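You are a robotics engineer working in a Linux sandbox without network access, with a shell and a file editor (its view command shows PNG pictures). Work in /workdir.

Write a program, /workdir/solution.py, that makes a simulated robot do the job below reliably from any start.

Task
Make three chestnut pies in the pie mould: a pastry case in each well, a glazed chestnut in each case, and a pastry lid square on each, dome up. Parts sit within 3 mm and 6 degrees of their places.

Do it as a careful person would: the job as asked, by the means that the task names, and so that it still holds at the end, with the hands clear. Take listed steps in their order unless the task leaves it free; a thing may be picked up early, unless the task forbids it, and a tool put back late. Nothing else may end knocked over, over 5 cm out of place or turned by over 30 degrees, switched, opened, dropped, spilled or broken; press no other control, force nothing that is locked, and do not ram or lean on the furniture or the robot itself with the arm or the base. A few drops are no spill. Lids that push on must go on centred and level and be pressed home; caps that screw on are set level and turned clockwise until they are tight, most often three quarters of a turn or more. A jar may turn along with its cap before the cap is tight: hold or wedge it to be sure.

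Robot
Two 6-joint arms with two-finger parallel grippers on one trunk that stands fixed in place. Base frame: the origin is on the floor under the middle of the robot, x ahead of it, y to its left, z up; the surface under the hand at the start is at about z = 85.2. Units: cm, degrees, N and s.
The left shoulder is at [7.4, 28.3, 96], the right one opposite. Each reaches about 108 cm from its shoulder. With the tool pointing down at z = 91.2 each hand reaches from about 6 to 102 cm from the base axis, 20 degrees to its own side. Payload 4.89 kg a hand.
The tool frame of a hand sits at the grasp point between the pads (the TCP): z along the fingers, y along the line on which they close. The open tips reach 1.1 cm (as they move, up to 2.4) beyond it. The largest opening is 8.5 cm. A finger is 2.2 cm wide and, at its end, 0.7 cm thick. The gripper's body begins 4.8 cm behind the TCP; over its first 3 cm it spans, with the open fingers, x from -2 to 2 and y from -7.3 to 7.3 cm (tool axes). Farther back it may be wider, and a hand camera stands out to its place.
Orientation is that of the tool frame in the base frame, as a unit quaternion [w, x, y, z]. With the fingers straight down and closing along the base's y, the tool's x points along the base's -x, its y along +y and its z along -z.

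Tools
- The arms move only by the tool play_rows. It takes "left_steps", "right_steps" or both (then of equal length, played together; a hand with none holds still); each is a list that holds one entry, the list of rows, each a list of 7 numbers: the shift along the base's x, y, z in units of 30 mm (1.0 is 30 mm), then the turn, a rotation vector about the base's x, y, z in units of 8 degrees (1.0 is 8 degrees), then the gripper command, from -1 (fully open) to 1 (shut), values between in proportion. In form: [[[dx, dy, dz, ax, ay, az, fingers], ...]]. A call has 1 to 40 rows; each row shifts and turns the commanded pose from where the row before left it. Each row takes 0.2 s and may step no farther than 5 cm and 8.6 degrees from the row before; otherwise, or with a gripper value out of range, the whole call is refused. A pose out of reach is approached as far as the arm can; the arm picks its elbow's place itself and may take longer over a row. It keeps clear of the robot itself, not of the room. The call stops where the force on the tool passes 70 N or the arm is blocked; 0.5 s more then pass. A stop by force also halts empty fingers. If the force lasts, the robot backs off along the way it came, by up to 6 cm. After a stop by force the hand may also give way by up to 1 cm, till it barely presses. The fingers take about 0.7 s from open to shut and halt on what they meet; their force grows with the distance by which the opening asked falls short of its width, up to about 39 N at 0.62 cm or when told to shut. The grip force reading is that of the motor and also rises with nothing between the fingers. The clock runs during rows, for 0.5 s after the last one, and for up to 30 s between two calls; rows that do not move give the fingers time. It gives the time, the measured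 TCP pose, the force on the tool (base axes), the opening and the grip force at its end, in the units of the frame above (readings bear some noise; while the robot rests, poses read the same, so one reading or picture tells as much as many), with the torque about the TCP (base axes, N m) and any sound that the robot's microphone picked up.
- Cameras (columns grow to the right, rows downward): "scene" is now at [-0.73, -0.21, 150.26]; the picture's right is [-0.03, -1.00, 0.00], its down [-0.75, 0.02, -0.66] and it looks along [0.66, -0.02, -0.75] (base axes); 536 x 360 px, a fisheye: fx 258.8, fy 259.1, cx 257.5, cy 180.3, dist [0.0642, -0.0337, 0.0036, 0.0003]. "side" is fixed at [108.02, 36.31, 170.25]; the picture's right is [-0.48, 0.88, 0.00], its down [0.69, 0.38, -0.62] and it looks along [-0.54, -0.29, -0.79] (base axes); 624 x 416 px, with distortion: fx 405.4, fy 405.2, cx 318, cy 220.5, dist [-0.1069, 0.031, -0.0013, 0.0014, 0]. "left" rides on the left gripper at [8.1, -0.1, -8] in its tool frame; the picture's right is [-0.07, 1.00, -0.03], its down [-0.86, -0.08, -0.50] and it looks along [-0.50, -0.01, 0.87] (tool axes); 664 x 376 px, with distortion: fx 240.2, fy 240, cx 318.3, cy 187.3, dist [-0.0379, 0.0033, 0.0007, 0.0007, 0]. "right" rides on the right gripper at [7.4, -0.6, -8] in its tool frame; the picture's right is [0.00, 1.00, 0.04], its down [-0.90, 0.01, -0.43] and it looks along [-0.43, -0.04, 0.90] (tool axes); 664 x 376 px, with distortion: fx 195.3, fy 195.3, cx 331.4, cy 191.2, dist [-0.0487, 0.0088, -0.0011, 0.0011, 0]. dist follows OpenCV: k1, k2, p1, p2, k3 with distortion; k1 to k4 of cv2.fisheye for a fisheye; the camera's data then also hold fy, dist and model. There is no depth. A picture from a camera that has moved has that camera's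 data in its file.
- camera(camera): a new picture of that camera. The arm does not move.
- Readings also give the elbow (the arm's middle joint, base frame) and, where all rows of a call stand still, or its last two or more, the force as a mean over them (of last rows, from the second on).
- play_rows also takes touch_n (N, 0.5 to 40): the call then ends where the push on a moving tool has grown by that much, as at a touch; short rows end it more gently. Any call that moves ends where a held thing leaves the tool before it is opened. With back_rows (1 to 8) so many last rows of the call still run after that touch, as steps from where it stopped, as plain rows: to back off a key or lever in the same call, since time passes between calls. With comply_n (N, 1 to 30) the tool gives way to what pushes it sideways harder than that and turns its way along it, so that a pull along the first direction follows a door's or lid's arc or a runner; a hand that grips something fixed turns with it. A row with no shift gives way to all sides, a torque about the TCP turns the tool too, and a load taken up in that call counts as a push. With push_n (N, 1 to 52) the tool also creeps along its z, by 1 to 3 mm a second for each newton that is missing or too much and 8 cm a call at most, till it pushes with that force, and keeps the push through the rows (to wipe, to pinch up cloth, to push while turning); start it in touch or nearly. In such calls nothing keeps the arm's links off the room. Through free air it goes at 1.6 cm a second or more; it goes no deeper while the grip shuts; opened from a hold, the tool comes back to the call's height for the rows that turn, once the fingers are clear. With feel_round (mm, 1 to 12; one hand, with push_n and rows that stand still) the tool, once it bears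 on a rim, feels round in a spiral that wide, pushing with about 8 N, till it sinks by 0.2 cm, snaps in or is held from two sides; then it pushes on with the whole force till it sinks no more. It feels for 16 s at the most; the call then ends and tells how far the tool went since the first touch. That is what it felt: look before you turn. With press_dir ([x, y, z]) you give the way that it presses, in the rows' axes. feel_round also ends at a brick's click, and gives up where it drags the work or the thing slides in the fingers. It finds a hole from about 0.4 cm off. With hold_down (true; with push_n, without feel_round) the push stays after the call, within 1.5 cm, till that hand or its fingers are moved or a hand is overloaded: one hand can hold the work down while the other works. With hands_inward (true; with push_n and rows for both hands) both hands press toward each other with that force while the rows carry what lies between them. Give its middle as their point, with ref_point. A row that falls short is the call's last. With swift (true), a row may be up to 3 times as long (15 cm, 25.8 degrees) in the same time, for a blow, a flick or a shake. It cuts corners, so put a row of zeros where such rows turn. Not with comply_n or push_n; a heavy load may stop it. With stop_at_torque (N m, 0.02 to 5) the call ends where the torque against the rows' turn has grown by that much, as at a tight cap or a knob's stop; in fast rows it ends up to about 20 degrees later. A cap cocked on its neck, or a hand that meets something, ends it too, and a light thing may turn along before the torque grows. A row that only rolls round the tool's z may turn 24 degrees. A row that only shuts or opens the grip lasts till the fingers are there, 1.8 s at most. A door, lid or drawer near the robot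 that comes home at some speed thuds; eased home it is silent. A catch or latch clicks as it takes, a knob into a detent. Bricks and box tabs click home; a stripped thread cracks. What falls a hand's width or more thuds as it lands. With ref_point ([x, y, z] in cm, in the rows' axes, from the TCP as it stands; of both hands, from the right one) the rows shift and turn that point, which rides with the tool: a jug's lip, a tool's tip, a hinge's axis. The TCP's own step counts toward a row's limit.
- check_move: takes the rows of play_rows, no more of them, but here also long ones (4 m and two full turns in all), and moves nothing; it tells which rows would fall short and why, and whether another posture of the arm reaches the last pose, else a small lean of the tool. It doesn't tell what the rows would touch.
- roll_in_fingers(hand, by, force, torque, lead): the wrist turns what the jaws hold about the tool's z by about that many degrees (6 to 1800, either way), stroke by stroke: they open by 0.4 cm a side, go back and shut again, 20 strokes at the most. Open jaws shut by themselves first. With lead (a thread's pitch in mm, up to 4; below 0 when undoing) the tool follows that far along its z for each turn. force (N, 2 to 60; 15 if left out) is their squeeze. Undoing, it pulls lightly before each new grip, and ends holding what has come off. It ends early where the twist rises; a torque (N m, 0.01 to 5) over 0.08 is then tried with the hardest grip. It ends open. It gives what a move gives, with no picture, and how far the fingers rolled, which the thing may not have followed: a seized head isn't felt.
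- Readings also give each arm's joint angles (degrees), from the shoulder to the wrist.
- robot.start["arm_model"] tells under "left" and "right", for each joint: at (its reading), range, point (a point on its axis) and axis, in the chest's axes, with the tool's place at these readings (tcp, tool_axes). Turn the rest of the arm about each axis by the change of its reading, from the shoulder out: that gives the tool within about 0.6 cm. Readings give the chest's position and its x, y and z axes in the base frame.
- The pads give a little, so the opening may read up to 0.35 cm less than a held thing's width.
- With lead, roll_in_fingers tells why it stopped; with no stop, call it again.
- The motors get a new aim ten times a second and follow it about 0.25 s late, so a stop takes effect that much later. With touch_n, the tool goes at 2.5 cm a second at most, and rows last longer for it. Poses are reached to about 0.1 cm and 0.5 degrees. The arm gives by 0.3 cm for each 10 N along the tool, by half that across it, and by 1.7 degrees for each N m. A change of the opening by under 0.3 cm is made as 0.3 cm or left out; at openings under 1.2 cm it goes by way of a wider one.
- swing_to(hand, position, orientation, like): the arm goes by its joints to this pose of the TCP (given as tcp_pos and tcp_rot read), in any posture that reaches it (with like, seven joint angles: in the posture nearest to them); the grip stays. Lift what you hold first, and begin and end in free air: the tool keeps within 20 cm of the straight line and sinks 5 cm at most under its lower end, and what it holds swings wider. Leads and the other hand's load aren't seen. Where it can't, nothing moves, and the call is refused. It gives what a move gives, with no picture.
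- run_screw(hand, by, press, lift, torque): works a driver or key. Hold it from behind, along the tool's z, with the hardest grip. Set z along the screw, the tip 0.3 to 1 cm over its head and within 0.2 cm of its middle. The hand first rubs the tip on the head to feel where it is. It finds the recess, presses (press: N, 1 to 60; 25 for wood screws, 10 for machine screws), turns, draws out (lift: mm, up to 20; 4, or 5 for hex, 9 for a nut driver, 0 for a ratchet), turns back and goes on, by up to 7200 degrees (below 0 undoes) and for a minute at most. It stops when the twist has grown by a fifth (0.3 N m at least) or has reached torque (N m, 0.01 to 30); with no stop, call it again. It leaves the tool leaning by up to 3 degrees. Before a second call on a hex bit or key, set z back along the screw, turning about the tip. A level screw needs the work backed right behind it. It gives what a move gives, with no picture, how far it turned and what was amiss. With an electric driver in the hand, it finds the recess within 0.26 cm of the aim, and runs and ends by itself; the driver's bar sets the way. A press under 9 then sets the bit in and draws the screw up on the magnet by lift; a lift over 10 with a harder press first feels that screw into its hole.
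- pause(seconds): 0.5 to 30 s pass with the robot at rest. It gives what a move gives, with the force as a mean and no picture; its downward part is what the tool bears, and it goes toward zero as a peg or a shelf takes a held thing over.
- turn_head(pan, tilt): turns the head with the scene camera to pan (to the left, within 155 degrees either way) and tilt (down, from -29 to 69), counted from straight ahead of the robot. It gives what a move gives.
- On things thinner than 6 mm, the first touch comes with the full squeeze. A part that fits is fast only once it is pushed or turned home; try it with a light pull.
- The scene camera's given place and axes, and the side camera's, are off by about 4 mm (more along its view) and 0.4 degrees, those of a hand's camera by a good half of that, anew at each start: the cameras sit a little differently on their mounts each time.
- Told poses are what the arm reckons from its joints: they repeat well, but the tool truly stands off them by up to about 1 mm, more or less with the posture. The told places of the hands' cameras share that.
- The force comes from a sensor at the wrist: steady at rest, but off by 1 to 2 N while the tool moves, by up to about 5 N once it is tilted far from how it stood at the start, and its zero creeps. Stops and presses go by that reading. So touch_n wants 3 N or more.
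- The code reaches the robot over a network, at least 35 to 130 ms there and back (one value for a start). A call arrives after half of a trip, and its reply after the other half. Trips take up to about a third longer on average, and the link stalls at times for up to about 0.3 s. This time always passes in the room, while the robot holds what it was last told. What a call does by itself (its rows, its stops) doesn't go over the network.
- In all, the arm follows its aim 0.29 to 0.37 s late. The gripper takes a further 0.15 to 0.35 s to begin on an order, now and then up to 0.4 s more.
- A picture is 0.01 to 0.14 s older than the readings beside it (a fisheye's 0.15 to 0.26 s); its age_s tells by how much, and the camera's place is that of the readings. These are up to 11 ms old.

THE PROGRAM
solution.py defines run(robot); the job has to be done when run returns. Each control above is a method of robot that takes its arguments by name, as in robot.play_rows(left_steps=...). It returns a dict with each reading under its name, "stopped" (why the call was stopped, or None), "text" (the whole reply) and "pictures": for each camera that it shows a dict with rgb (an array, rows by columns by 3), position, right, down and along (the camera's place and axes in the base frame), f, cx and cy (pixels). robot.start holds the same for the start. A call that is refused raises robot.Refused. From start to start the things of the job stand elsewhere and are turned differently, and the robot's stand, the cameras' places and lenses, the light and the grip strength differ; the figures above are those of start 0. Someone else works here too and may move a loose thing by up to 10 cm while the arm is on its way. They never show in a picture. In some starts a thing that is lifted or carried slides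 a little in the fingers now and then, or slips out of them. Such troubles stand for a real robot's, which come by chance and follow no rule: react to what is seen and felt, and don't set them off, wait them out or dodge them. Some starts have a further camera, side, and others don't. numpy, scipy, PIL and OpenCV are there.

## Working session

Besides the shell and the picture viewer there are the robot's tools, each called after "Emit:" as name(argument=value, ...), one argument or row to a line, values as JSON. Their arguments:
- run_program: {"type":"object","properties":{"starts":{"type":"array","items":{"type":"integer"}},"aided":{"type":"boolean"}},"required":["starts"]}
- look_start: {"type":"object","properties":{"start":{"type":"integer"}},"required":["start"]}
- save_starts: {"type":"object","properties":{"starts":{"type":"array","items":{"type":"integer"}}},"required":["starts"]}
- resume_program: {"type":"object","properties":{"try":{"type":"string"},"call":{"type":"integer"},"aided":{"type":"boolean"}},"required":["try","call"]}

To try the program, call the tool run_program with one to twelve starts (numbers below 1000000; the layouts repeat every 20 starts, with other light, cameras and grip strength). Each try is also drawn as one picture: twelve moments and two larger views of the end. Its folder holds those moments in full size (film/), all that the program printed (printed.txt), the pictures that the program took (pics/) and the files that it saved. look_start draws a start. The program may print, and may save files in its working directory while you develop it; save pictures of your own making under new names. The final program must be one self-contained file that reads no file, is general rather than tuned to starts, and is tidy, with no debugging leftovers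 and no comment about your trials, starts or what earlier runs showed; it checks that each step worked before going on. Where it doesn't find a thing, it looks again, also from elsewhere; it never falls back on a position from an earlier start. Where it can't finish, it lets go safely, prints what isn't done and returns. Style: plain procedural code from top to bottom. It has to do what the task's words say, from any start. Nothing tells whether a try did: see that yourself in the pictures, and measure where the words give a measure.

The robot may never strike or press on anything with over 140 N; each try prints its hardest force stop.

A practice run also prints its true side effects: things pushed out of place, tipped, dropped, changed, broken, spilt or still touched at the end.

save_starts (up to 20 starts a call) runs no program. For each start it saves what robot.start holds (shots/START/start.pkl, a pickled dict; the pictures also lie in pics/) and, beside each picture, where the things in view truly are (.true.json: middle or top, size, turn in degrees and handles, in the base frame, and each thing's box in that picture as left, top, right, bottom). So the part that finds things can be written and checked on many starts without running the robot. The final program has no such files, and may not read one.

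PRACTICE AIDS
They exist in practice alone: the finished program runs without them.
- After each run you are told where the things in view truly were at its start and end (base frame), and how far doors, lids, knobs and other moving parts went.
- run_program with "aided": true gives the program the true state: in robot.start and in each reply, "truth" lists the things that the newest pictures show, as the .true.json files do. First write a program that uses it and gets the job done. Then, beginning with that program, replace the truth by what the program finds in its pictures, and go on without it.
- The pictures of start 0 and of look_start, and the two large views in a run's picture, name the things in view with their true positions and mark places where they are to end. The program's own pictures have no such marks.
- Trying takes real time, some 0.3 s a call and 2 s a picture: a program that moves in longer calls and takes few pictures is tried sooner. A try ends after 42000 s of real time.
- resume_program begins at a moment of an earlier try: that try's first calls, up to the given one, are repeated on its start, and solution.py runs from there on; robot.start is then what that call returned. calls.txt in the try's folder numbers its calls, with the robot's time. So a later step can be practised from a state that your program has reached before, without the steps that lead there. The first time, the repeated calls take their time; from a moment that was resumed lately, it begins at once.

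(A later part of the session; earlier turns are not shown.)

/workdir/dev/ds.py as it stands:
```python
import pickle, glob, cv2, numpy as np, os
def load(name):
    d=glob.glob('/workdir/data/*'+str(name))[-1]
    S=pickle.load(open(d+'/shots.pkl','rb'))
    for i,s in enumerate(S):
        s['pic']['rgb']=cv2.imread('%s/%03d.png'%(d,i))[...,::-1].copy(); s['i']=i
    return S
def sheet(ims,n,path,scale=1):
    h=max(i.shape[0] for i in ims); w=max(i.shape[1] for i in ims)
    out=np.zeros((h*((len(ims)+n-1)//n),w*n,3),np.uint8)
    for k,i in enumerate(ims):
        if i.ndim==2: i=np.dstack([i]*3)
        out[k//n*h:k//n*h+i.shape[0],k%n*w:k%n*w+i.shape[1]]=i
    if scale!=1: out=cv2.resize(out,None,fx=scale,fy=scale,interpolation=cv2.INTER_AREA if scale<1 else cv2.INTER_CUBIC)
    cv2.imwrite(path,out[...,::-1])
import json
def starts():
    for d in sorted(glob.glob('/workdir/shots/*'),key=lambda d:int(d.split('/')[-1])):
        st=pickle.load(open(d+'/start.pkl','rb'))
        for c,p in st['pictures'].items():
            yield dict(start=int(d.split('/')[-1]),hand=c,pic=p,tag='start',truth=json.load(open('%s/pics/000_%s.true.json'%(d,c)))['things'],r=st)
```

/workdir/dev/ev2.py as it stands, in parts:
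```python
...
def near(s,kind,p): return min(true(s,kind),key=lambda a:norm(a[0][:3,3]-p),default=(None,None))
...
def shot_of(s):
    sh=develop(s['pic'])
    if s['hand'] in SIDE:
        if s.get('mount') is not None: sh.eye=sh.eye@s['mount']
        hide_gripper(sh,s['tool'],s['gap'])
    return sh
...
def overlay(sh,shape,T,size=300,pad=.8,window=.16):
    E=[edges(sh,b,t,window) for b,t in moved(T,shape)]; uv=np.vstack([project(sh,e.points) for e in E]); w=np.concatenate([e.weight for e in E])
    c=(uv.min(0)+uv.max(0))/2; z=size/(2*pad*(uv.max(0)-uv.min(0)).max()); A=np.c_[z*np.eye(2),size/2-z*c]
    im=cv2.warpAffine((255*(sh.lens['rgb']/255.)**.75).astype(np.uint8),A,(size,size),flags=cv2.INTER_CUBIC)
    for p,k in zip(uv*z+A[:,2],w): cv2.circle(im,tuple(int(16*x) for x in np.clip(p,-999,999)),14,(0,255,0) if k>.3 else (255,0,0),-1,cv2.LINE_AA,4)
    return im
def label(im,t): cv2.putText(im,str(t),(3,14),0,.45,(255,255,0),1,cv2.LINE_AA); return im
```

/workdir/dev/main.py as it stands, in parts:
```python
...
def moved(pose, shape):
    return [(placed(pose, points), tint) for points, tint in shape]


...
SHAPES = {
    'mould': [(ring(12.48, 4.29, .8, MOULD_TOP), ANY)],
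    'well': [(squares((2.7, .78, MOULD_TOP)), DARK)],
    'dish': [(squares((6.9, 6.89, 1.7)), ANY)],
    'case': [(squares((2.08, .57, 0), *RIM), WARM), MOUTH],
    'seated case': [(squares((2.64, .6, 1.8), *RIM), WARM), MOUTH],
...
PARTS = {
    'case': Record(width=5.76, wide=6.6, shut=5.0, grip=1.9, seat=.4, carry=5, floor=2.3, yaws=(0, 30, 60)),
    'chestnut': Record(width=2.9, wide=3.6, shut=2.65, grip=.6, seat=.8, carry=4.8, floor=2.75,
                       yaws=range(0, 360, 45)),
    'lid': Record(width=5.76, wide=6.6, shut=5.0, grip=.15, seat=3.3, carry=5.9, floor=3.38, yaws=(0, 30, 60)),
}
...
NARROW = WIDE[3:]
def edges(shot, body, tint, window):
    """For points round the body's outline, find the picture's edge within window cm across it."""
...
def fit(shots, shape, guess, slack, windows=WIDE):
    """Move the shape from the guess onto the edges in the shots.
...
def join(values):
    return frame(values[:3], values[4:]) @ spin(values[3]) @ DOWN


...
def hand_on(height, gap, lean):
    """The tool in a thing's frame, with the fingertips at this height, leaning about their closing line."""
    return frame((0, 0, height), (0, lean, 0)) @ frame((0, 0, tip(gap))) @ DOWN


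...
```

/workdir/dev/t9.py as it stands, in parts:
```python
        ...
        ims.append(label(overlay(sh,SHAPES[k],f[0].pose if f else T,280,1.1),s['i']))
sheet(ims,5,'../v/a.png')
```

View /workdir/v/a.png

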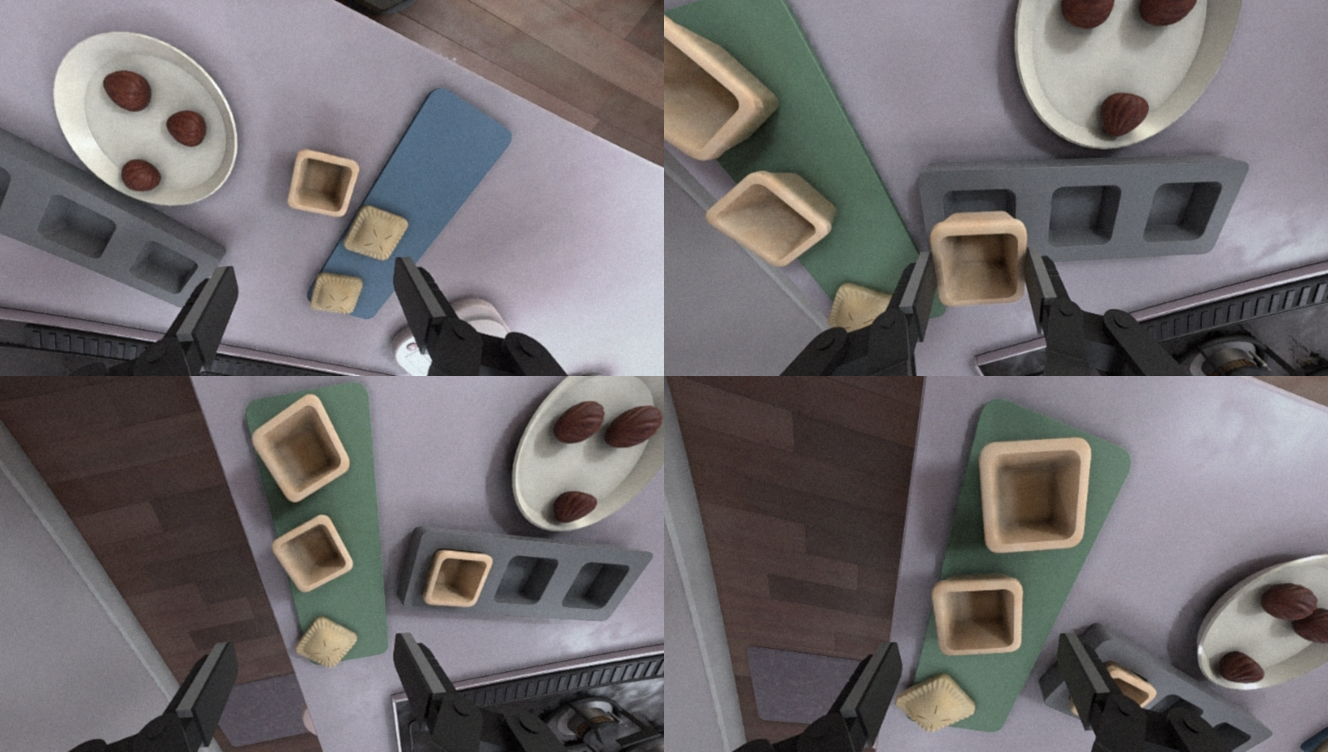

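```bash
cd /workdir && grep -E "grip|STOP|in_hand|PICK|PLACE|SET_DOWN|DRAW|NUDGE" runs/019_start219/log.txt | cut -c1-150 | sed -n 28,110p; cat runs/019_start219/printed.txt | cut -c1-600; sed -n 1,5p runs/019_start219/calls.txt | cut -c1-300
```

```text
167    grip 6.60 6.6 0.0 [0.3, 0.1, 0.3] <74.65 -36.39 91.80 y20.9 t4.5>
174    grip 5.00 5.08 1.6 [0.4, 0.0, 1.8] <74.75 -36.14 89.49 y20.4 t0.2>
174 PLACE  case way(right c1 <74.71 -36.07 85.36 y20.8 t4.8> q0 lean0 w1)
179    in_hand <-0.24 0.02 0.16 y-0.1 t1.2> <80.93 -14.79 90.06 y-13.8 t1.3> o0.94 i0.74 s0.64 5.05 1.0
182 PICK  case way(right c1 <66.59 -35.74 85.63 y22.8 t0.0> q0 lean0 w1) 
187    grip 6.60 6.63 0.1 [0.7, 0.2, 0.9] <66.58 -35.75 92.08 y22.7 t0.2>
193    grip 5.00 4.46 15.4 [-0.4, 0.6, 5.2] <66.49 -35.69 89.66 y22.8 t0.3>
193 PLACE  case way(right c1 <66.59 -35.74 85.63 y22.8 t0.0> q0 lean0 w1)
194    STOP stopped in row 2 (right hand): the held thing left the tool; the comma [0.4, 0.0, -0.1] <66.55 -35.76 90.58 y23.0 t0.2>
199    in_hand <-0.24 0.03 0.20 y0.1 t1.5> <80.89 -14.79 90.03 y-13.5 t1.6> o0.74 i0.76 s0.64 5.05 2.0
203    STOP stopped in row 9 (right hand): the force on the tool changed by as muc [0.2, -0.1, 1.5] <81.20 -15.01 90.60 y-13.7 t1.4>
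205    grip 6.40 6.44 0.0 [0.4, 0.0, 0.6] <81.20 -15.01 90.61 y-13.7 t1.4>
287 PICK  chestnut way(right c1 <68.06 -8.21 85.26 y-170.2 t0.0> q270 lean0 w2) 
294    grip 3.60 3.6 0.0 [0.1, -0.2, 1.0] <68.10 -8.24 91.49 y99.8 t0.1>
300    grip 2.65 3.0 11.1 [0.1, 0.2, 0.8] <67.98 -8.22 88.38 y99.4 t0.1>
300 PLACE  chestnut way(right c1 <68.06 -8.21 85.26 y-170.2 t0.0> q270 lean0 w2)
305    STOP stopped in row 14 (right hand): the held thing left the tool; the comm [0.2, 0.5, 0.7] <75.77 -18.29 92.71 y22.0 t0.1>
307    in_hand None <78.51 -22.68 89.18 y-13.6 t0.1> o0.17 i0.17 s0.60 2.61 0.1
311 PICK  chestnut way(right c1 <74.17 -11.00 85.34 y-119.4 t0.0> q90 lean0 w2) 
314 DRAW_INWARD  <74.14 -11.04 85.42 y-118.3 t0.0> <69.42 -10.73 84.87 y0.0 t0.0>
316    grip 3.60 3.56 0.0 [0.1, 0.0, 0.8] <74.11 -10.98 91.48 y-29.4 t0.3>
322    grip 2.65 2.87 6.1 [0.0, 0.0, 0.7] <73.65 -10.96 88.55 y-3.4 t0.3>
326    grip 3.60 3.6 0.0 [0.7, 0.0, 0.6] <71.13 -10.83 88.67 y-3.4 t0.3>
330 PICK  chestnut way(right c1 <71.58 -10.98 85.17 y-120.2 t0.0> q90 lean0 w2) 
336    grip 3.60 3.6 0.1 [0.1, 0.0, 0.9] <71.61 -10.96 91.52 y-30.3 t0.3>
341    grip 2.65 2.97 9.8 [0.0, -0.2, 1.3] <71.58 -10.99 88.45 y-29.4 t0.2>
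341 PLACE  chestnut way(right c1 <71.58 -10.98 85.17 y-120.2 t0.0> q90 lean0 w2)
345    in_hand <-0.08 0.03 0.02 y0.0 t0.0> <79.23 -22.81 89.66 y-13.3 t0.1> o0.94 i0.94 s0.60 2.97 9.7
352    grip 3.10 3.04 0.2 [0.1, 0.2, 0.8] <79.32 -22.86 90.02 y-13.9 t0.2>
353    grip 2.70 2.64 0.1 [0.2, 0.1, 1.0] <79.32 -22.87 90.02 y-13.9 t0.2>
374 PICK  chestnut way(right c22 <74.40 -17.88 85.26 y-34.2 t0.0> q0 lean0 w2) 
378 DRAW_INWARD  <74.37 -17.94 85.41 y-31.8 t0.0> <79.93 -17.86 84.87 y0.0 t0.0>
380    grip 3.60 3.56 0.0 [0.2, -0.1, 1.0] <74.30 -17.81 91.45 y-34.3 t0.3>
384    STOP stopped in row 8 (right hand): the force on the tool changed by as muc [0.2, 0.4, 2.0] <74.82 -17.89 89.42 y0.7 t0.2>
389 PICK  chestnut way(right c1 <67.04 -12.94 85.19 y-175.6 t0.0> q270 lean0 w2) 
394 DRAW_INWARD  <66.99 -12.94 85.32 y-175.1 t0.0> <69.28 -10.74 84.87 y-0.0 t0.0>
396    grip 3.60 3.56 0.1 [0.3, 0.3, 1.4] <67.05 -13.01 91.50 y94.3 t0.2>
403    grip 2.65 2.87 6.4 [0.2, -0.2, 1.4] <67.41 -12.61 88.45 y44.2 t0.0>
406    grip 3.60 3.6 0.0 [-0.1, 0.1, 0.7] <68.07 -11.90 88.52 y44.2 t0.0>
410 PICK  chestnut way(right c1 <67.83 -12.36 85.16 y-175.1 t0.0> q270 lean0 w2) 
417    grip 3.60 3.63 0.1 [-0.1, 0.1, 1.2] <67.85 -12.47 91.49 y94.8 t0.2>
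422    grip 2.65 3.0 11.9 [0.1, 0.4, 0.8] <67.79 -12.34 88.41 y94.9 t0.3>
422 PLACE  chestnut way(right c1 <67.83 -12.36 85.16 y-175.1 t0.0> q270 lean0 w2)
429    in_hand <-0.13 0.04 0.12 y0.9 t0.0> <79.07 -22.85 89.73 y-12.5 t0.2> o0.89 i0.89 s0.65 3.0 12.0
432    STOP stopped in row 9 (right hand): the force on the tool changed by as muc [0.3, 0.0, 1.7] <79.39 -22.89 90.72 y-13.4 t0.2>
434    grip 3.10 3.17 0.1 [0.0, 0.4, 0.7] <79.39 -22.89 90.72 y-13.4 t0.2>
436    grip 2.70 2.67 0.0 [0.1, 0.1, 0.9] <79.39 -22.89 90.72 y-13.9 t0.2>
456 PICK  chestnut way(right c7 <74.20 -17.98 85.40 y96.2 t0.0> q270 lean0 w2) 
459 DRAW_INWARD  <74.28 -18.12 85.12 y92.5 t0.0> <78.89 -20.62 84.87 y-0.0 t0.0>
461    grip 3.60 3.6 0.1 [0.2, 0.1, 1.0] <74.20 -18.00 91.44 y6.2 t0.5>
465    STOP stopped in row 7 (right hand): the force on the tool changed by as muc [-0.1, 0.0, 2.0] <74.76 -18.30 89.44 y-28.4 t0.4>
469 PICK  chestnut way(right c18 <74.35 -17.97 85.35 y-26.2 t0.0> q0 lean0 w2) 
475    grip 3.60 3.6 0.1 [0.2, 0.1, 1.4] <74.37 -18.02 91.52 y-26.1 t0.0>
478    STOP stopped in row 8 (right hand): the force on the tool changed by as muc [0.2, 0.1, 1.6] <74.38 -18.03 89.42 y-29.9 t0.1>
482 PICK  chestnut way(right c23 <74.44 -18.00 85.15 y-34.6 t0.0> q0 lean0 w2) 
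486 DRAW_INWARD  <74.40 -17.98 85.33 y-31.9 t0.0> <80.16 -18.13 84.87 y-0.0 t0.0>
488    grip 3.60 3.6 0.1 [-0.3, 0.0, 1.1] <74.47 -17.95 91.45 y-34.4 t0.0>
492    STOP stopped in row 7 (right hand): the force on the tool changed by as muc [-0.2, 0.3, 1.4] <74.88 -17.94 89.43 y-1.4 t0.1>
496 PICK  chestnut way(right c21 <74.39 -17.98 85.32 y-32.5 t0.0> q0 lean0 w2) 
502    grip 3.60 3.56 0.0 [-0.2, 0.1, 1.1] <74.41 -17.97 91.50 y-32.8 t0.2>
505    STOP stopped in row 7 (right hand): the force on the tool changed by as muc [-0.2, 0.2, 1.5] <74.43 -17.97 89.42 y-32.8 t0.2>
510 PICK  chestnut way(right c21 <74.38 -17.97 85.28 y-32.0 t0.0> q0 lean0 w2) 
515    grip 3.60 3.6 0.1 [0.0, 0.1, 1.3] <74.36 -18.00 91.47 y-32.3 t0.2>
518    STOP stopped in row 7 (right hand): the force on the tool changed by as muc [-0.1, 0.2, 1.7] <74.37 -17.99 89.42 y-32.3 t0.0>
523 PICK  chestnut way(right c20 <74.34 -17.98 85.38 y-31.5 t0.0> q0 lean0 w2) 
528    grip 3.60 3.56 0.1 [0.1, 0.0, 0.8] <74.36 -17.95 91.48 y-31.2 t0.1>
532    STOP stopped in row 7 (right hand): the force on the tool changed by as muc [0.2, 0.1, 1.4] <74.42 -17.93 89.43 y-32.3 t0.1>
536 PICK  chestnut way(right c27 <74.42 -18.06 85.26 y-45.1 t0.0> q90 lean0 w2) 
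539 DRAW_INWARD  <74.34 -17.99 85.43 y-33.5 t0.0> <79.37 -17.93 84.87 y-0.0 t0.0>
541    grip 3.60 3.63 0.0 [0.3, 0.1, 1.3] <74.44 -18.07 91.46 y44.8 t0.2>
546    STOP stopped in row 8 (right hand): the force on the tool changed by as muc [0.1, 0.2, 1.9] <74.88 -18.05 89.43 y0.7 t0.2>
550 PICK  chestnut way(right c19 <74.35 -17.97 85.28 y-29.8 t0.0> q0 lean0 w2) 
554 DRAW_INWARD  <74.37 -17.97 85.36 y-31.5 t0.0> <78.26 -20.76 84.87 y0.0 t0.0>
555    grip 3.60 3.63 0.2 [0.1, 0.0, 1.2] <74.39 -17.97 91.47 y-29.9 t0.3>
559    STOP stopped in row 8 (right hand): the force on the tool changed by as muc [-0.2, 0.2, 1.5] <74.82 -18.22 89.40 y-35.6 t0.2>
563 PICK  chestnut way(right c23 <74.38 -17.99 85.31 y-36.4 t0.0> q0 lean0 w2) 
567 DRAW_INWARD  <74.39 -17.99 85.37 y-35.4 t0.0> <79.87 -17.24 84.87 y-0.0 t0.0>
569    grip 3.60 3.6 0.1 [0.1, 0.1, 1.3] <74.36 -18.02 91.48 y-36.3 t0.1>
574    STOP stopped in row 8 (right hand): the force on the tool changed by as muc [0.0, 0.0, 2.0] <74.90 -17.91 89.42 y7.7 t0.2>
578 PICK  chestnut way(right c18 <74.31 -18.23 85.35 y-66.7 t0.0> q90 lean0 w2) 
581 DRAW_INWARD  <74.32 -18.00 85.48 y-26.2 t0.0> <79.53 -17.89 84.87 y0.0 t0.0>
582    grip 3.60 3.6 0.0 [-0.2, 0.2, 1.5] <74.33 -18.23 91.48 y23.4 t0.1>
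587    STOP stopped in row 9 (right hand): the force on the tool changed by as muc [0.2, 0.1, 1.6] <74.82 -17.99 89.40 y1.4 t0.3>
trying again: the views of the mould do not agree
trying again: the mould is not where it was
trying again: the fingers met something on the way to a chestnut
trying again: the mould is not where it was
trying again: the fingers met something on the way to a chestnut
trying again: the fingers met something on the way to a chestnut
trying again: the fingers met something on the way to a chestnut
trying again: the fingers met something on the way to a chestnut
trying again: the fingers met something on the way to a chestnut
trying again: the fingers met something on the way to a chestnut
trying again: the fingers met something on the way to a chestnut
trying again: the fingers met something on the way to a chestnut
trying again: the fingers met something on the way to a chestnut
trying again: the fingers met something on the way to a chestnut
trying again: the fingers met something on the way to a chestnut
trying again: the fingers met something on the way to a chestnut
trying again: the fingers met something on the way to a chestnut
trying again: the fingers met something on the way to a chestnut
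trying again: the fingers met something on the way to a chestnut
trying again: the fingers met something on the way to a chestnut
not done: no case at its place in well 1
not done: no chestnut at its place in well 1
not done: no lid at its place in well 1
not done: no case at its place in well 2
not done: no chestnut at its place in well 2
not done: no lid at its place in well 2
not done: no chestnut at its place in well 3
not done: no lid at its place in well 3
ca FOLL ca FOLL touch !check ca !check !check ca !check slip ca slip slip !place ca !place ca slip touch !check ca ca ca ca ca ca ch slip !place ch DRAW !pick ch FOLL ch DRAW touch ch DRAW !pick ch touch FOLL ch DRAW touch ch touch ch DRAW touch ch touch ch touch ch touch ch DRAW touch ch DRAW touch ch DRAW touch ch DRAW touch ch touch ch !pick ch DRAW touch ch DRAW touch ch DRAW touch ch DRAW touch ch DRAW touch ch !pick ch !pick
 |  | 0.08,-0.04
1 1.6 s play_rows
2 4.9 s play_rows
3 5.8 s play_rows
4 9.5 s play_rows
5 9.6 s camera
```

```bash
cd /workdir && awk '{print}' runs/019_start219/calls.txt | sed -n 95,135p | cut -c1-220
```

```text
95 146.8 s play_rows
96 147.7 s play_rows
97 147.8 s camera
98 149.3 s play_rows
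99 150.2 s play_rows
100 153.1 s play_rows
101 155.7 s play_rows
102 156.4 s play_rows
103 157.9 s play_rows
104 158.8 s play_rows
105 159.8 s play_rows
106 161.7 s play_rows
107 161.8 s camera
108 164.4 s play_rows
109 165.3 s play_rows
110 165.3 s camera
111 166.9 s play_rows
112 168.7 s play_rows
113 172.5 s play_rows
114 174.0 s play_rows
115 175.8 s play_rows
116 178.9 s play_rows
117 178.9 s camera
118 179.9 s play_rows
119 182.4 s play_rows
120 182.5 s camera
121 184.7 s play_rows
122 185.7 s play_rows
123 185.7 s camera
124 187.3 s play_rows
125 188.2 s play_rows
126 191.1 s play_rows
127 193.3 s play_rows
128 194.3 s play_rows
129 195.8 s play_rows
130 199.3 s play_rows
131 199.3 s camera
132 200.9 s play_rows
133 203.3 s play_rows
134 204.8 s play_rows
135 206.3 s play_rows
```

```bash
cd /workdir && cat > solution.py <<'E'
import numpy as np
def run(robot):
    st={'t':robot.start['clock']}
    def go(gaps,dz=0):
        r=robot.play_rows(right_steps=[[[0,0,dz*(-1)**i,0,0,0,1-2*g/8.5] for i,g in enumerate(gaps)]])
        s='%.1f/%.2f%s'%(r['clock']-st['t'],r['right_finger_gap'],'S' if r['stopped'] else ''); st['t']=r['clock']; return s
    for name,gaps,dz in (('two',[5,5],0),('one',[5],0),('mov',[5,5],.03),('ramp',[6.2,5.8,5.4,5],.03)):
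        out=[]
        for i in range(14):
            go([6.6,6.6]); go([6.6]*4); out.append(go(gaps,dz)+'>'+go([5])[4:])
        print(name,' '.join(out))
E
```

```text
(no output)
```

Emit:
run_program(
  starts=[219],
  aided=true,
)

```text
start 219: the program ran to its end; ended at 309 s after 224 calls; force stops 0; side effects: none; picture: runs/020_start219/film.png
truly, at the start (base frame, cm): pie mould middle [83.9, -8.9, 86.1], turned 76.0 degrees; pastry case middle [74.7, -36.3, 87.0], turned -159.0 degrees; glazed chestnut middle [74.2, -11.1, 86.5], turned -116.0 degrees; pastry lid middle [71.1, 12.3, 86.5], turned -87.0 degrees; pastry case middle [67.7, 4.3, 86.4], turned -169.0 degrees; glazed chestnut middle [68.1, -8.2, 86.5], turned -170.0 degrees; pastry lid middle [80.7, 12.1, 86.5], turned 12.0 degrees; pastry case middle [66.6, -35.8, 87.0], turned 23.0 degrees; glazed chestnut middle [67.1, -13.0, 86.5], turned -176.0 degrees; pastry lid middle [86.5, -36.6, 86.5], turned 139.0 degrees; green board middle [76.0, -34.5, 85.3], turned 92.0 degrees; blue board middle [69.7, 14.4, 85.3], turned 88.0 degrees; shallow chestnut dish middle [69.5, -10.7, 85.8], turned 75.0 degrees
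truly, at the end (base frame, cm): pie mould middle [83.9, -8.9, 86.1], turned 76.0 degrees; pastry case middle [74.7, -36.3, 87.0], turned -159.0 degrees; glazed chestnut middle [74.2, -11.1, 86.5], turned -116.0 degrees; pastry lid middle [71.1, 12.3, 86.5], turned -87.0 degrees; pastry case middle [67.7, 4.3, 86.4], turned -169.0 degrees; glazed chestnut middle [68.1, -8.2, 86.5], turned -170.0 degrees; pastry lid middle [80.7, 12.1, 86.5], turned 12.0 degrees; pastry case middle [66.6, -35.8, 87.0], turned 23.0 degrees; glazed chestnut middle [67.1, -13.0, 86.5], turned -176.0 degrees; pastry lid middle [86.5, -36.6, 86.5], turned 139.0 degrees; green board middle [76.0, -34.5, 85.3], turned 92.0 degrees; blue board middle [69.7, 14.4, 85.3], turned 88.0 degrees; shallow chestnut dish middle [69.5, -10.7, 85.8], turned 75.0 degrees
two 1.5/5.05>5.05 1.9/5.05>5.05 1.5/5.05>5.05 1.5/5.05>5.05 1.5/5.05>5.05 1.5/5.05>5.05 1.6/5.05>5.05 1.7/5.05>5.05 1.5/5.05>5.05 1.7/5.05>5.05 1.5/5.05>5.05 1.5/5.05>5.05 1.7/5.05>5.05 1.5/5.05>5.05
one 1.4/5.05>5.05 1.5/5.05>5.05 1.3/5.05>5.05 1.4/5.05>5.05 1.3/5.05>5.05 1.3/5.05>5.05 1.3/5.05>5.05 1.3/5.05>5.05 1.4/5.05>5.05 1.3/5.05>5.05 1.3/5.05>5.05 1.3/5.05>5.05 1.4/5.05>5.05 1.3/5.05>5.05
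mov 1.5/5.05>5.05 1.5/5.05>5.05 1.5/5.05>5.05 1.5/5.05>5.05 1.6/5.05>5.05 1.5/5.05>5.05 1.5/5.05>5.05 1.4/5.05>5.05 1.5/5.05>5.05 1.5/5.05>5.05 1.9/5.05>5.05 1.7/5.05>5.05 1.5/5.05>5.05 1.5/5.05>5.05
ramp 1.7/4.95>4.95 1.8/5.05>5.05 2.1/5.05>5.05 1.7/5.02>5.02 1.8/5.08>5.08 1.9/5.02>5.02 1.7/5.02>5.02 1.7/4.95>4.95 1.9/5.05>5.05 1.8/5.02>5.02 1.9/5.08>5.08 1.7/5.02>5.02 1.6/4.95>4.95 1.7/5.05>5.05
```

```bash
cd /workdir && cat > solution.py <<'E'
import numpy as np
def run(robot):
    st={'t':robot.start['clock']}
    def go(gaps,dz=0):
        r=robot.play_rows(right_steps=[[[0,0,dz*(-1)**i,0,0,0,1-2*g/8.5] for i,g in enumerate(gaps)]])
        s='%.1f/%.2f/%.1f%s'%(r['clock']-st['t'],r['right_finger_gap'],r['right_finger_force'],'S' if r['stopped'] else ''); st['t']=r['clock']; return s
    for name,gaps,dz in (('5.2',[5.2,5.2],0),('5.1',[5.1,5.1],0),('two',[5,5],0),('step',[5.4,5,5],0),('step3',[5.8,5.4,5,5],0),('4.9',[4.9,4.9],0)):
        out=[]
        for i in range(10):
            go([6.6,6.6]); out.append(go(gaps,dz)+'>'+go(gaps[-1:])[4:])
        print(name,' '.join(out))
E
```

```text
(no output)
```

Emit:
resume_program(
  try="019_start219",
  call=100,
  aided=true,
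)

```text
start 219: the program ran to its end; ended at 411 s after 180 calls; force stops 0; side effects: mp case1 is still touched; picture: runs/021_start219/film.png
truly, at the start (base frame, cm): pie mould middle [83.9, -8.9, 86.1], turned 76.0 degrees; pastry case middle [74.7, -36.3, 87.0], turned -159.0 degrees; glazed chestnut middle [74.2, -11.1, 86.5], turned -116.0 degrees; pastry lid middle [71.1, 12.3, 86.5], turned -87.0 degrees; pastry case middle [67.7, 4.3, 86.4], turned -169.0 degrees; glazed chestnut middle [68.1, -8.2, 86.5], turned -170.0 degrees; pastry lid middle [80.7, 12.1, 86.5], turned 12.0 degrees; pastry case middle [66.6, -35.8, 87.0], turned 23.0 degrees; glazed chestnut middle [67.1, -13.0, 86.5], turned -176.0 degrees; pastry lid middle [86.5, -36.6, 86.5], turned 139.0 degrees; green board middle [76.0, -34.5, 85.3], turned 92.0 degrees; blue board middle [69.7, 14.4, 85.3], turned 88.0 degrees; shallow chestnut dish middle [69.5, -10.7, 85.8], turned 75.0 degrees
truly, at the end (base frame, cm): pie mould middle [81.2, -14.9, 86.1], turned 77.0 degrees; pastry case middle [74.8, -36.2, 87.0], turned -160.0 degrees; glazed chestnut middle [74.2, -11.1, 86.5], turned -116.0 degrees; pastry lid middle [71.1, 12.3, 86.5], turned -87.0 degrees; pastry case middle [79.4, -22.9, 86.8], turned 166.0 degrees; glazed chestnut middle [68.1, -8.2, 86.5], turned -170.0 degrees; pastry lid middle [80.7, 12.1, 86.5], turned 12.0 degrees; pastry case middle [66.6, -35.8, 87.0], turned 23.0 degrees; glazed chestnut middle [67.1, -13.0, 86.5], turned -176.0 degrees; pastry lid middle [86.5, -36.6, 86.5], turned 139.0 degrees; green board middle [76.0, -34.5, 85.3], turned 92.0 degrees; shallow chestnut dish middle [69.5, -10.7, 85.8], turned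 75.0 degrees
truly, parts that move: scale power button slides from 0 (shut) to 2 (open) mm: -0 at the start, -0 to -0 on the way, -0 at the end; scale tare button slides from 0 (shut) to 2 (open) mm: -0 at the start, -0 to -0 on the way, -0 at the end
5.2 1.6/5.28/1.9>5.28/1.6 1.9/5.15/2.5>5.15/2.8 1.5/5.08/3.0>5.08/2.6 1.8/5.21/2.2>5.21/1.5 1.5/5.25/1.7>5.25/1.6 2.4/5.31/1.7S>5.31/0.7 1.5/5.25/2.1>5.25/1.6 1.5/5.08/3.0>5.08/2.9 1.5/5.15/2.2>5.15/1.9 1.7/5.15/2.2>5.15/2.0
5.1 1.5/5.15/2.2>5.15/2.4 1.7/5.02/2.9>5.02/3.0 1.6/5.15/2.7>5.15/2.4 1.5/5.05/2.1>5.05/3.1 1.5/5.21/2.4>5.21/2.3 1.5/5.15/2.6>5.15/2.4 1.5/5.05/3.3>5.05/3.6 1.7/5.15/2.9>5.15/2.9 1.9/5.08/2.9>5.08/3.1 1.7/5.05/2.9>5.05/3.0
two 1.6/5.12/2.9>5.12/3.2 1.7/5.08/2.5>5.08/2.8 1.9/5.05/3.5>5.05/4.1 1.5/5.12/3.0>5.12/2.9 1.5/5.08/2.5>5.08/3.3 2.1/5.08/2.3S>5.05/1.7 2.2/5.35/0.0S>5.05/2.0 1.5/4.88/2.5>4.88/2.7 1.5/5.05/2.5>5.05/2.3 2.6/5.08/4.3S>5.05/1.7
step 1.7/5.08/1.2>5.08/1.5 1.7/4.92/2.5>4.92/3.0 1.7/5.08/1.7>5.08/1.7 1.8/4.95/2.4>4.95/2.3 2.0/5.97/0.0S>5.05/1.5 1.9/4.92/2.8>4.92/2.6 1.7/5.08/2.2>5.08/1.8 1.7/4.95/2.3>4.95/2.6 1.7/4.88/2.7>4.88/2.7 1.7/5.05/2.3>5.05/1.8
step3 2.1/5.08/1.7>5.08/1.3 2.1/5.08/1.3>5.08/2.0 2.5/4.95/2.6>4.95/3.2 1.9/5.08/1.4>5.08/1.5 2.1/4.88/2.7>4.88/3.0 1.7/5.08/2.4>5.08/1.8 2.1/4.95/2.6>4.95/2.8 2.3/4.92/3.1>4.92/2.3 2.0/5.08/1.9>5.08/2.1 2.5/5.81/1.6S>4.92/2.4
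4.9 1.5/5.02/3.2>5.02/2.7 1.5/4.95/2.6>4.95/2.3 2.6/5.87/0.5S>4.95/2.3 2.1/4.95/2.3S>4.95/1.7 2.0/5.05/1.6S>5.02/1.2 1.5/4.95/2.2>4.95/2.2 1.6/4.88/2.9>4.88/2.7 1.9/4.88/2.8>4.88/2.6 1.9/4.92/2.3>4.92/2.6 1.7/4.95/1.5>4.95/1.9
```

```bash
cd /workdir && ls runs; grep -hE "grip 5.00|left the" runs/019_start200/log.txt | cut -c1-110 | head -30; for d in runs/018*; do echo $d; ls $d | tr '\n' ' '; cut -c1-700 $d/printed.txt | head -3; done
```

```text
002_start8
003_start0
004_start0
005_start0
006_start0
008_start0
009_start0
010_start0
011_start0
012_start1
012_start2
012_start3
012_start6
013_start0
014_start0
015_start0
016_start0
016_start20
017_start20
017_start3
018_start101
018_start104
018_start106
018_start108
018_start109
018_start119
019_start200
019_start219
020_start219
021_start219
52    grip 5.00 5.13 2.8 [0.0, -0.2, 2.4] <35.42 -0.94 89.95 y-38.6 t0.1>
80    grip 5.00 5.08 2.4 [0.0, -0.4, 1.8] <61.26 16.43 89.15 y-20.9 t0.2>
110    grip 5.00 5.13 3.3 [0.2, -0.1, 2.1] <79.64 35.35 89.27 y43.3 t0.1>
500    grip 5.00 5.08 2.7 [-0.1, -0.2, 1.2] <77.04 16.08 88.06 y-5.2 t0.0>
532    grip 5.00 5.13 2.3 [0.0, -0.2, 0.2] <41.37 -18.13 88.15 y-21.2 t0.4>
560    grip 5.00 5.08 3.0 [-0.5, -0.2, 1.2] <38.98 -8.66 88.23 y-73.3 t0.4>
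602    grip 5.00 5.13 2.7 [-0.7, -0.4, 2.4] <38.89 -8.62 88.25 y-73.7 t0.1>
644    grip 5.00 5.08 3.0 [-0.3, -0.7, 1.7] <38.88 -8.57 88.26 y-73.7 t0.1>
runs/018_start101
calls.txt film film.png pics printed.txt shots.pkl solution.py     case 0 near off [ 0.01 -0.1  -0.08] yaw -1 tilt 9 gap 5.21 1.9
  LOST case 1 [87.0, 22.5, 87.2] y-105.0 t7 [85.3, 89.1] table 85.4
  LOST case 1 [87.1, 22.2, 87.2] y-105.0 t7 [85.3, 89.1] table 85.4
runs/018_start104
calls.txt film film.png pics printed.txt shots.pkl solution.py    STOP row 2 (left hand): the held thing left the tool; th
    nut 1 near off [-0.02  0.03 -0.02] yaw 2 tilt 4 gap 2.92 8.3
   STOP row 2 (left hand): the held thing left the tool; th
runs/018_start106
calls.txt film film.png pics printed.txt shots.pkl solution.py     case 0 near off [-0.09 -0.14 -0.02] yaw -1 tilt 9 gap 5.21 1.8
   STOP row 2 (left hand): the held thing left the tool; th
   STOP row 2 (left hand): the held thing left the tool; th
runs/018_start108
calls.txt film film.png pics printed.txt shots.pkl solution.py     case 0 near off [0.13 0.1  0.01] yaw -0 tilt 10 gap 5.21 1.8
    case 2 near off [ 0.07  0.04 -0.18] yaw -0 tilt 0 gap 5.21 1.8
    lid 2 near off [ 0.05  0.03 -0.17] yaw 0 tilt 0 gap 5.21 1.9
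runs/018_start109
calls.txt film film.png pics printed.txt shots.pkl solution.py    STOP row 2 (left hand): the held thing left the tool; th
  LOST case 2 [76.1, 17.1, 86.2] y-97.0 t0 [84.7, 87.6] table 84.1
    nut 1 near off [-0.06  0.08 -0.22] yaw 0 tilt 0 gap 2.79 0.9
runs/018_start119
calls.txt film film.png pics printed.txt shots.pkl solution.py     case 0 near off [-0.01 -0.03 -0.17] yaw 0 tilt 0 gap 5.22 1.7
  LOST nut 0 [74.1, -11.0, 86.5] y-114.0 t0 [85.5, 87.6] table 85.0
  LOST nut 0 [74.1, -11.1, 86.5] y-116.0 t0 [85.5, 87.6] table 85.0
```

```bash
cd /workdir && sed -n 22,36p runs/019_start200/calls.txt | tr '\n' ';'; cat > solution.py <<'E'
import numpy as np
def run(robot):
    st={'t':robot.start['clock']}
    h=min(('left','right'),key=lambda h:robot.start[h+'_tcp_pos'][2])
    def go(gaps,dz=0):
        r=robot.play_rows(**{h+'_steps':[[[0,0,dz*(-1)**i,0,0,0,1-2*g/8.5] for i,g in enumerate(gaps)]]})
        s='%.1f/%.2f/%.1f%s'%(r['clock']-st['t'],r[h+'_finger_gap'],r[h+'_finger_force'],'S' if r['stopped'] else ''); st['t']=r['clock']; st['r']=r; return s
    out=[]
    for i in range(40):
        go([6.6,6.6]); s=go([5,5]); out.append(s)
        if 'S' in s or float(s[:3])>2:
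            if 'x' not in st: st['x']=1; print(st['r']['text'][:400])
            for k in range(5):
                r=robot.pause(seconds=.5); out[-1]+='>%.2f/%.1f'%(r[h+'_finger_gap'],r[h+'_finger_force'])
    print(' '.join(out))
E
```

```text
22 44.3 s play_rows;23 45.3 s play_rows;24 45.4 s camera;25 46.9 s play_rows;26 48.0 s play_rows;27 50.8 s play_rows;28 52.3 s play_rows;29 53.9 s play_rows;30 56.8 s play_rows;31 56.9 s camera;32 58.5 s play_rows;33 61.8 s play_rows;34 63.2 s play_rows;35 64.7 s play_rows;36 65.5 s play_rows;
```

Emit:
resume_program(
  try="019_start219",
  call=100,
  aided=true,
)

```text
start 219: the program ran to its end; ended at 307 s after 105 calls; force stops 0; side effects: mp case1 is still touched; picture: runs/022_start219/film.png
truly, at the start (base frame, cm): pie mould middle [83.9, -8.9, 86.1], turned 76.0 degrees; pastry case middle [74.7, -36.3, 87.0], turned -159.0 degrees; glazed chestnut middle [74.2, -11.1, 86.5], turned -116.0 degrees; pastry lid middle [71.1, 12.3, 86.5], turned -87.0 degrees; pastry case middle [67.7, 4.3, 86.4], turned -169.0 degrees; glazed chestnut middle [68.1, -8.2, 86.5], turned -170.0 degrees; pastry lid middle [80.7, 12.1, 86.5], turned 12.0 degrees; pastry case middle [66.6, -35.8, 87.0], turned 23.0 degrees; glazed chestnut middle [67.1, -13.0, 86.5], turned -176.0 degrees; pastry lid middle [86.5, -36.6, 86.5], turned 139.0 degrees; green board middle [76.0, -34.5, 85.3], turned 92.0 degrees; blue board middle [69.7, 14.4, 85.3], turned 88.0 degrees; shallow chestnut dish middle [69.5, -10.7, 85.8], turned 75.0 degrees
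truly, at the end (base frame, cm): pie mould middle [81.2, -14.9, 86.1], turned 77.0 degrees; pastry case middle [74.9, -36.2, 87.0], turned -160.0 degrees; glazed chestnut middle [74.2, -11.1, 86.5], turned -116.0 degrees; pastry lid middle [71.1, 12.3, 86.5], turned -87.0 degrees; pastry case middle [79.4, -22.9, 86.8], turned 166.0 degrees; glazed chestnut middle [68.1, -8.2, 86.5], turned -170.0 degrees; pastry lid middle [80.7, 12.1, 86.5], turned 12.0 degrees; pastry case middle [66.6, -35.8, 87.0], turned 23.0 degrees; glazed chestnut middle [67.1, -13.0, 86.5], turned -176.0 degrees; pastry lid middle [86.5, -36.6, 86.5], turned 139.0 degrees; green board middle [76.0, -34.5, 85.3], turned 92.0 degrees; shallow chestnut dish middle [69.5, -10.7, 85.8], turned 75.0 degrees
clock: 156.8
left_tcp_pos: [39.93, 58.01, 116.19]
left_tcp_rot: [0.0, 0.0, 1.0, 0.0]
left_ft_force: [-0.2, -0.1, -0.1]
left_mean force: [-0.12, -0.21, -0.04]
left_wrist_torque: [0.01, -0.01, 0.0]
left_finger_gap: 8.51
left_finger_force: 0.1
left_joint angles: [-46.2, -19.1, 0.0, 102.9, 83.8, 90.0, -46.2]
left_elbow: [-3.1, 31.5, 136.2]
right_tcp_pos: [74.63, -36.21, 89.64]
right_tcp_rot: [0.001, -
2.6/4.65/0.1>5.08/1.6>5.08/1.6>5.08/1.5>5.08/1.8>5.08/2.0 1.5/5.05/1.8 1.5/4.88/3.6 1.7/5.05/1.8 2.2/5.21/6.4S>5.02/2.0>5.02/2.0>5.02/1.5>5.02/2.2>5.02/2.7 1.5/5.05/1.9 1.5/5.08/2.1 1.9/4.95/1.9 1.7/4.95/3.2 1.5/5.08/1.9 1.5/5.05/2.2 2.0/5.35/0.0S>5.05/2.2>5.05/2.2>5.05/2.8>5.05/2.7>5.05/2.1 1.5/4.92/2.6 1.6/5.05/1.6 1.5/4.92/3.3 1.7/5.05/2.3 1.5/4.92/3.1 1.9/5.08/2.2 1.9/4.95/2.3 1.5/4.95/2.1 2.1/5.08/2.2S>5.08/1.7>5.08/1.4>5.08/1.8>5.08/2.1>5.08/2.2 1.5/4.95/2.6 1.5/4.92/2.5 1.5/5.08/1.9 1.7/5.02/2.4 1.4/5.08/1.5 1.5/4.92/2.5 1.5/5.08/1.6 1.5/4.95/2.7 1.5/4.95/2.7 1.5/4.92/3.0 1.5/5.08/1.9 1.9/4.92/3.0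 1.5/5.08/2.1 1.7/4.95/2.7 1.9/4.72/0.1S>5.05/1.2>5.08/1.6>5.08/1.5>5.08/2.4>5.08/1.7 1.5/4.92/2.1 1.5/5.08/1.5 1.5/4.95/2.0 1.5/5.02/2.8
```

Emit:
resume_program(
  try="019_start200",
  call=27,
  aided=true,
)

```text
start 200: the program ran to its end; ended at 314 s after 200 calls; force stops 0; side effects: mp case3 is still touched; picture: runs/023_start200/film.png
truly, at the start (base frame, cm): pie mould middle [61.5, -2.7, 86.3], turned 35.0 degrees; pastry case middle [79.7, 35.4, 86.7], turned -47.0 degrees; glazed chestnut middle [52.4, 9.7, 86.8], turned 168.0 degrees; pastry lid middle [77.1, 16.1, 86.7], turned 85.0 degrees; pastry case middle [61.2, 16.4, 86.7], turned 159.0 degrees; glazed chestnut middle [51.1, 16.3, 86.8], turned 10.0 degrees; pastry lid middle [39.0, -8.6, 86.7], turned 106.0 degrees; pastry case middle [35.5, -0.9, 87.3], turned 52.0 degrees; glazed chestnut middle [46.2, 13.3, 86.8], turned -117.0 degrees; pastry lid middle [41.4, -18.1, 86.7], turned 159.0 degrees; green board middle [40.1, -8.9, 85.5], turned 21.0 degrees; shallow chestnut dish middle [49.4, 12.3, 86.0], turned 28.0 degrees; blue board middle [71.1, 22.1, 85.5], turned 50.0 degrees; small pan support middle [84.8, -11.9, 87.9], turned 75.0 degrees; large pan support middle [84.3, -34.0, 87.9], turned 18.0 degrees
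truly, at the end (base frame, cm): pie mould middle [61.5, -2.7, 86.3], turned 35.0 degrees; pastry case middle [79.7, 35.4, 86.7], turned -47.0 degrees; glazed chestnut middle [52.4, 9.7, 86.8], turned 168.0 degrees; pastry lid middle [77.1, 16.1, 86.7], turned 85.0 degrees; pastry case middle [61.2, 16.4, 86.7], turned 159.0 degrees; glazed chestnut middle [51.1, 16.3, 86.8], turned 10.0 degrees; pastry lid middle [39.0, -8.7, 86.7], turned 106.0 degrees; pastry case middle [35.9, -1.3, 87.3], turned 52.0 degrees; glazed chestnut middle [46.2, 13.3, 86.8], turned -117.0 degrees; pastry lid middle [41.4, -18.2, 86.7], turned 159.0 degrees; green board middle [40.1, -8.9, 85.5], turned 21.0 degrees; shallow chestnut dish middle [49.4, 12.3, 86.0], turned 28.0 degrees; blue board middle [71.1, 22.1, 85.5], turned 50.0 degrees
truly, parts that move: scale power button slides from 0 (shut) to 2 (open) mm: -0 at the start, -0 to -0 on the way, -0 at the end
clock: 62.9
left_tcp_pos: [35.42, -0.97, 89.9]
left_tcp_rot: [-0.002, 0.331, 0.944, 0.003]
left_ft_force: [0.1, -0.3, 0.1]
left_mean force: [0.17, -0.09, 0.94]
left_wrist_torque: [0.04, -0.01, 0.0]
left_finger_gap: 5.08
left_finger_force: 2.3
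left_joint angles: [40.8, 12.3, 0.0, 114.3, 126.2, 90.3, 2.1]
left_elbow: [12.42, 35.58, 137.5]
right_tcp_pos: [39.96, -58.01, 116.19]
right_tcp_rot: [0.0, 0
1.6/5.13/2.9 1.4/5.08/3.0 1.4/5.08/2.5 2.1/5.08/2.3S>5.08/2.4>5.08/2.5>5.08/2.0>5.08/2.4>5.08/1.9 1.5/4.97/2.9 2.0/5.08/2.7S>5.08/1.9>5.08/2.7>5.08/1.9>5.08/1.9>5.08/2.4 2.3/5.08/2.4S>5.05/2.1>5.05/2.2>5.05/2.2>5.05/2.0>5.05/2.2 2.0/5.05/2.1S>5.05/2.4>5.05/2.6>5.05/2.3>5.05/2.6>5.05/2.7 2.7/5.16/1.8S>5.99/0.0>4.91/10.2>5.13/2.0>5.13/1.8>5.13/1.5 1.6/5.08/2.6 2.1/5.05/2.2S>5.05/2.2>5.05/2.7>5.05/1.9>5.05/2.3>5.05/2.4 1.5/5.08/1.8 1.5/5.08/2.6 1.4/4.91/2.8 1.5/5.08/1.9 1.9/5.05/1.8S>5.05/1.6>5.05/2.2>5.05/1.9>5.05/2.2>5.05/1.9 2.0/5.05/2.0S>5.05/1.7>5.05/1.8>5.05/1.9>5.05/1.7>5.05/2.0 2.3/4.48/14.8>5.08/1.5>5.08/2.3>5.08/1.8>5.08/2.0>5.08/2.3 1.5/4.97/2.1 2.2/5.08/2.2S>5.05/2.2>5.05/2.6>5.05/1.7>5.05/1.9>5.05/1.5 2.4/4.56/17.9>5.05/1.8>5.05/2.0>5.05/2.1>5.05/2.0>5.05/2.2 2.5/4.35/12.8>5.05/0.2>5.08/2.1>5.08/1.9>5.08/2.1>5.08/2.1 1.4/5.05/2.6 2.1/5.08/2.6S>5.05/2.4>5.05/2.4>5.05/2.1>5.05/1.9>5.05/2.2 2.6/5.08/2.1S>5.05/2.0>5.05/2.4>5.05/1.8>5.05/2.4>5.05/2.2 2.0/5.37/0.0S>5.05/2.4>5.05/2.3>5.05/2.4>5.05/2.0>5.05/2.9 2.1/5.08/2.5S>5.08/2.1>5.08/2.0>5.08/2.1>5.08/2.0>5.08/2.2 1.9/5.08/2.5S>5.05/1.7>5.05/1.8>5.05/2.0>5.05/1.5>5.05/1.9 2.4/5.13/4.5S>5.05/2.6>5.05/1.9>5.05/2.0>5.05/2.5>5.05/1.9 2.1/4.91/17.4>5.13/1.6>5.08/1.5>5.08/1.4>5.08/1.6>5.08/1.8 1.4/5.05/1.8 2.1/5.08/2.1>5.08/2.4>5.08/2.2>5.08/1.9>5.08/2.1>5.08/1.8 1.5/4.97/3.2 1.5/5.00/3.0 1.7/5.05/2.8 2.1/5.05/2.4>5.05/2.0>5.05/2.1>5.05/2.4>5.05/1.7>5.05/2.2 2.0/5.08/2.5S>5.05/1.7>5.05/2.2>5.05/2.1>5.05/2.4>5.05/2.3 2.8/5.13/2.1S>5.08/1.7>5.08/1.6>5.08/1.8>5.08/1.6>5.08/1.2 1.4/5.05/1.9 2.1/5.29/0.1S>5.08/2.0>5.08/2.3>5.08/1.9>5.08/1.8>5.08/2.4
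```

```bash
cd /workdir/dev && cat > t10.py <<'E'
from ev2 import *
ims=[]
for name in ('019_start200','019_start219'):
  S=load(name)
  for s in S:
    if s['tag']!='place': continue
    for k in ('case','lid'):
        T,t=near(s,k,s['tool'][:3,3]-(0,0,3))
        if T is None or norm((T-s['tool'])[:3,3])>4.6 or s['gap']<4.5: continue
        sh=shot_of(s); hold=hand_on(PARTS[k].grip,5.0,0); G=s['tool']@inv(hold)
        out=[]
        for sx,sy in ((1,0),(1,.15),(1,.3),(1.02,.15),(1.04,.15),(1,.45)):
            shape=moved(np.diag([sx,(s['gap']+sy)/5.76,1,1]),SHAPES[k])
            f=fit([sh],shape,G,(.4,.1,.25,2,6,2),NARROW)
            E=[edges(sh,b,tt,.16) for b,tt in moved(f.pose,shape)]
            rms=np.sqrt(sum((e.weight*e.miss**2).sum() for e in E)/sum(e.weight.sum() for e in E))
            d=(inv(G)@f.pose)[:3,3]
            out.append('%5.2f %5.2f r%.2f'%(d[0],d[2],rms))
            if (sx,sy)==(1,0): ims.append(label(overlay(sh,shape,f.pose,330,.62),s['i']))
        print(s['i'],k[:2],s['gap'],(inv(G)@T)[[0,2],3],' | '.join(out))
sheet([ims[i] for i in (0,1,3,4,8,9,11,12)],4,'../v/a.png')
E
python t10.py
```

```text
8 ca 5.13 [ 0.03 -0.09] -0.21  0.04 r0.41 | -0.11 -0.07 r0.51 | -0.05 -0.13 r0.61 | -0.07 -0.14 r0.45 | -0.02 -0.22 r0.43 | -0.09 -0.09 r0.57
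12 ca 5.08 [-0.06  0.12] -0.23  0.26 r0.39 | -0.13  0.16 r0.45 |  0.07 -0.02 r0.51 | -0.10  0.09 r0.39 | -0.05  0.01 r0.36 |  0.24 -0.17 r0.49
16 ca 5.13 [ 0.11 -0.01] -0.15  0.18 r0.46 | -0.06  0.09 r0.52 | -0.01  0.04 r0.60 | -0.01  0.01 r0.45 |  0.03 -0.06 r0.42 | -0.01  0.04 r0.59
54 li 5.08 [ 0.05 -0.  ] -0.26  0.26 r0.38 | -0.09  0.08 r0.39 |  0.08 -0.09 r0.43 | -0.10  0.07 r0.45 | -0.08  0.03 r0.41 |  0.18 -0.19 r0.53
59 li 5.13 [ 0.02 -0.07] -0.22  0.12 r0.30 | -0.08 -0.03 r0.35 |  0.05 -0.16 r0.44 | -0.06 -0.06 r0.32 | -0.04 -0.11 r0.31 |  0.18 -0.29 r0.55
64 li 5.08 [-0.06  0.04] -0.28  0.26 r0.45 | -0.14  0.11 r0.52 |  0.05 -0.08 r0.47 | -0.12  0.07 r0.48 | -0.07 -0.01 r0.43 |  0.08 -0.11 r0.56
71 li 5.13 [ 0.06 -0.07] -0.26  0.19 r0.44 | -0.15  0.07 r0.52 | -0.10  0.02 r0.59 | -0.12  0.02 r0.49 | -0.09 -0.03 r0.46 | -0.18  0.10 r0.69
78 li 5.08 [ 0.03 -0.13] -0.31  0.17 r0.40 | -0.23  0.08 r0.49 | -0.13 -0.03 r0.58 | -0.19  0.01 r0.44 | -0.13 -0.07 r0.40 | -0.11 -0.05 r0.66
12 ca 5.12 [ 0.08 -0.36] -0.20 -0.26 r0.54 | -0.10 -0.37 r0.56 | -0.03 -0.44 r0.69 | -0.05 -0.45 r0.52 |  0.00 -0.52 r0.53 | -0.11 -0.37 r0.58
17 ca 5.08 [ 0.11 -0.14] -0.12 -0.06 r0.59 | -0.03 -0.15 r0.54 |  0.07 -0.25 r0.67 |  0.03 -0.23 r0.54 |  0.08 -0.31 r0.55 |  0.06 -0.24 r0.69
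22 ca 5.08 [ 0.14 -0.04] -0.12  0.03 r0.61 | -0.03 -0.07 r0.56 |  0.06 -0.15 r0.68 |  0.02 -0.14 r0.56 |  0.07 -0.20 r0.60 |  0.11 -0.20 r0.75
28 ca 5.05 [-0.05  0.13] -0.23  0.15 r0.59 | -0.13  0.05 r0.57 | -0.03 -0.04 r0.66 | -0.08 -0.02 r0.52 | -0.04 -0.08 r0.55 |  0.09 -0.16 r0.79
31 ca 5.05 [0.08 0.05] -0.24  0.20 r0.59 | -0.06  0.04 r0.58 |  0.13 -0.12 r0.57 | -0.05 -0.00 r0.57 | -0.04 -0.04 r0.58 |  0.33 -0.30 r0.63
```

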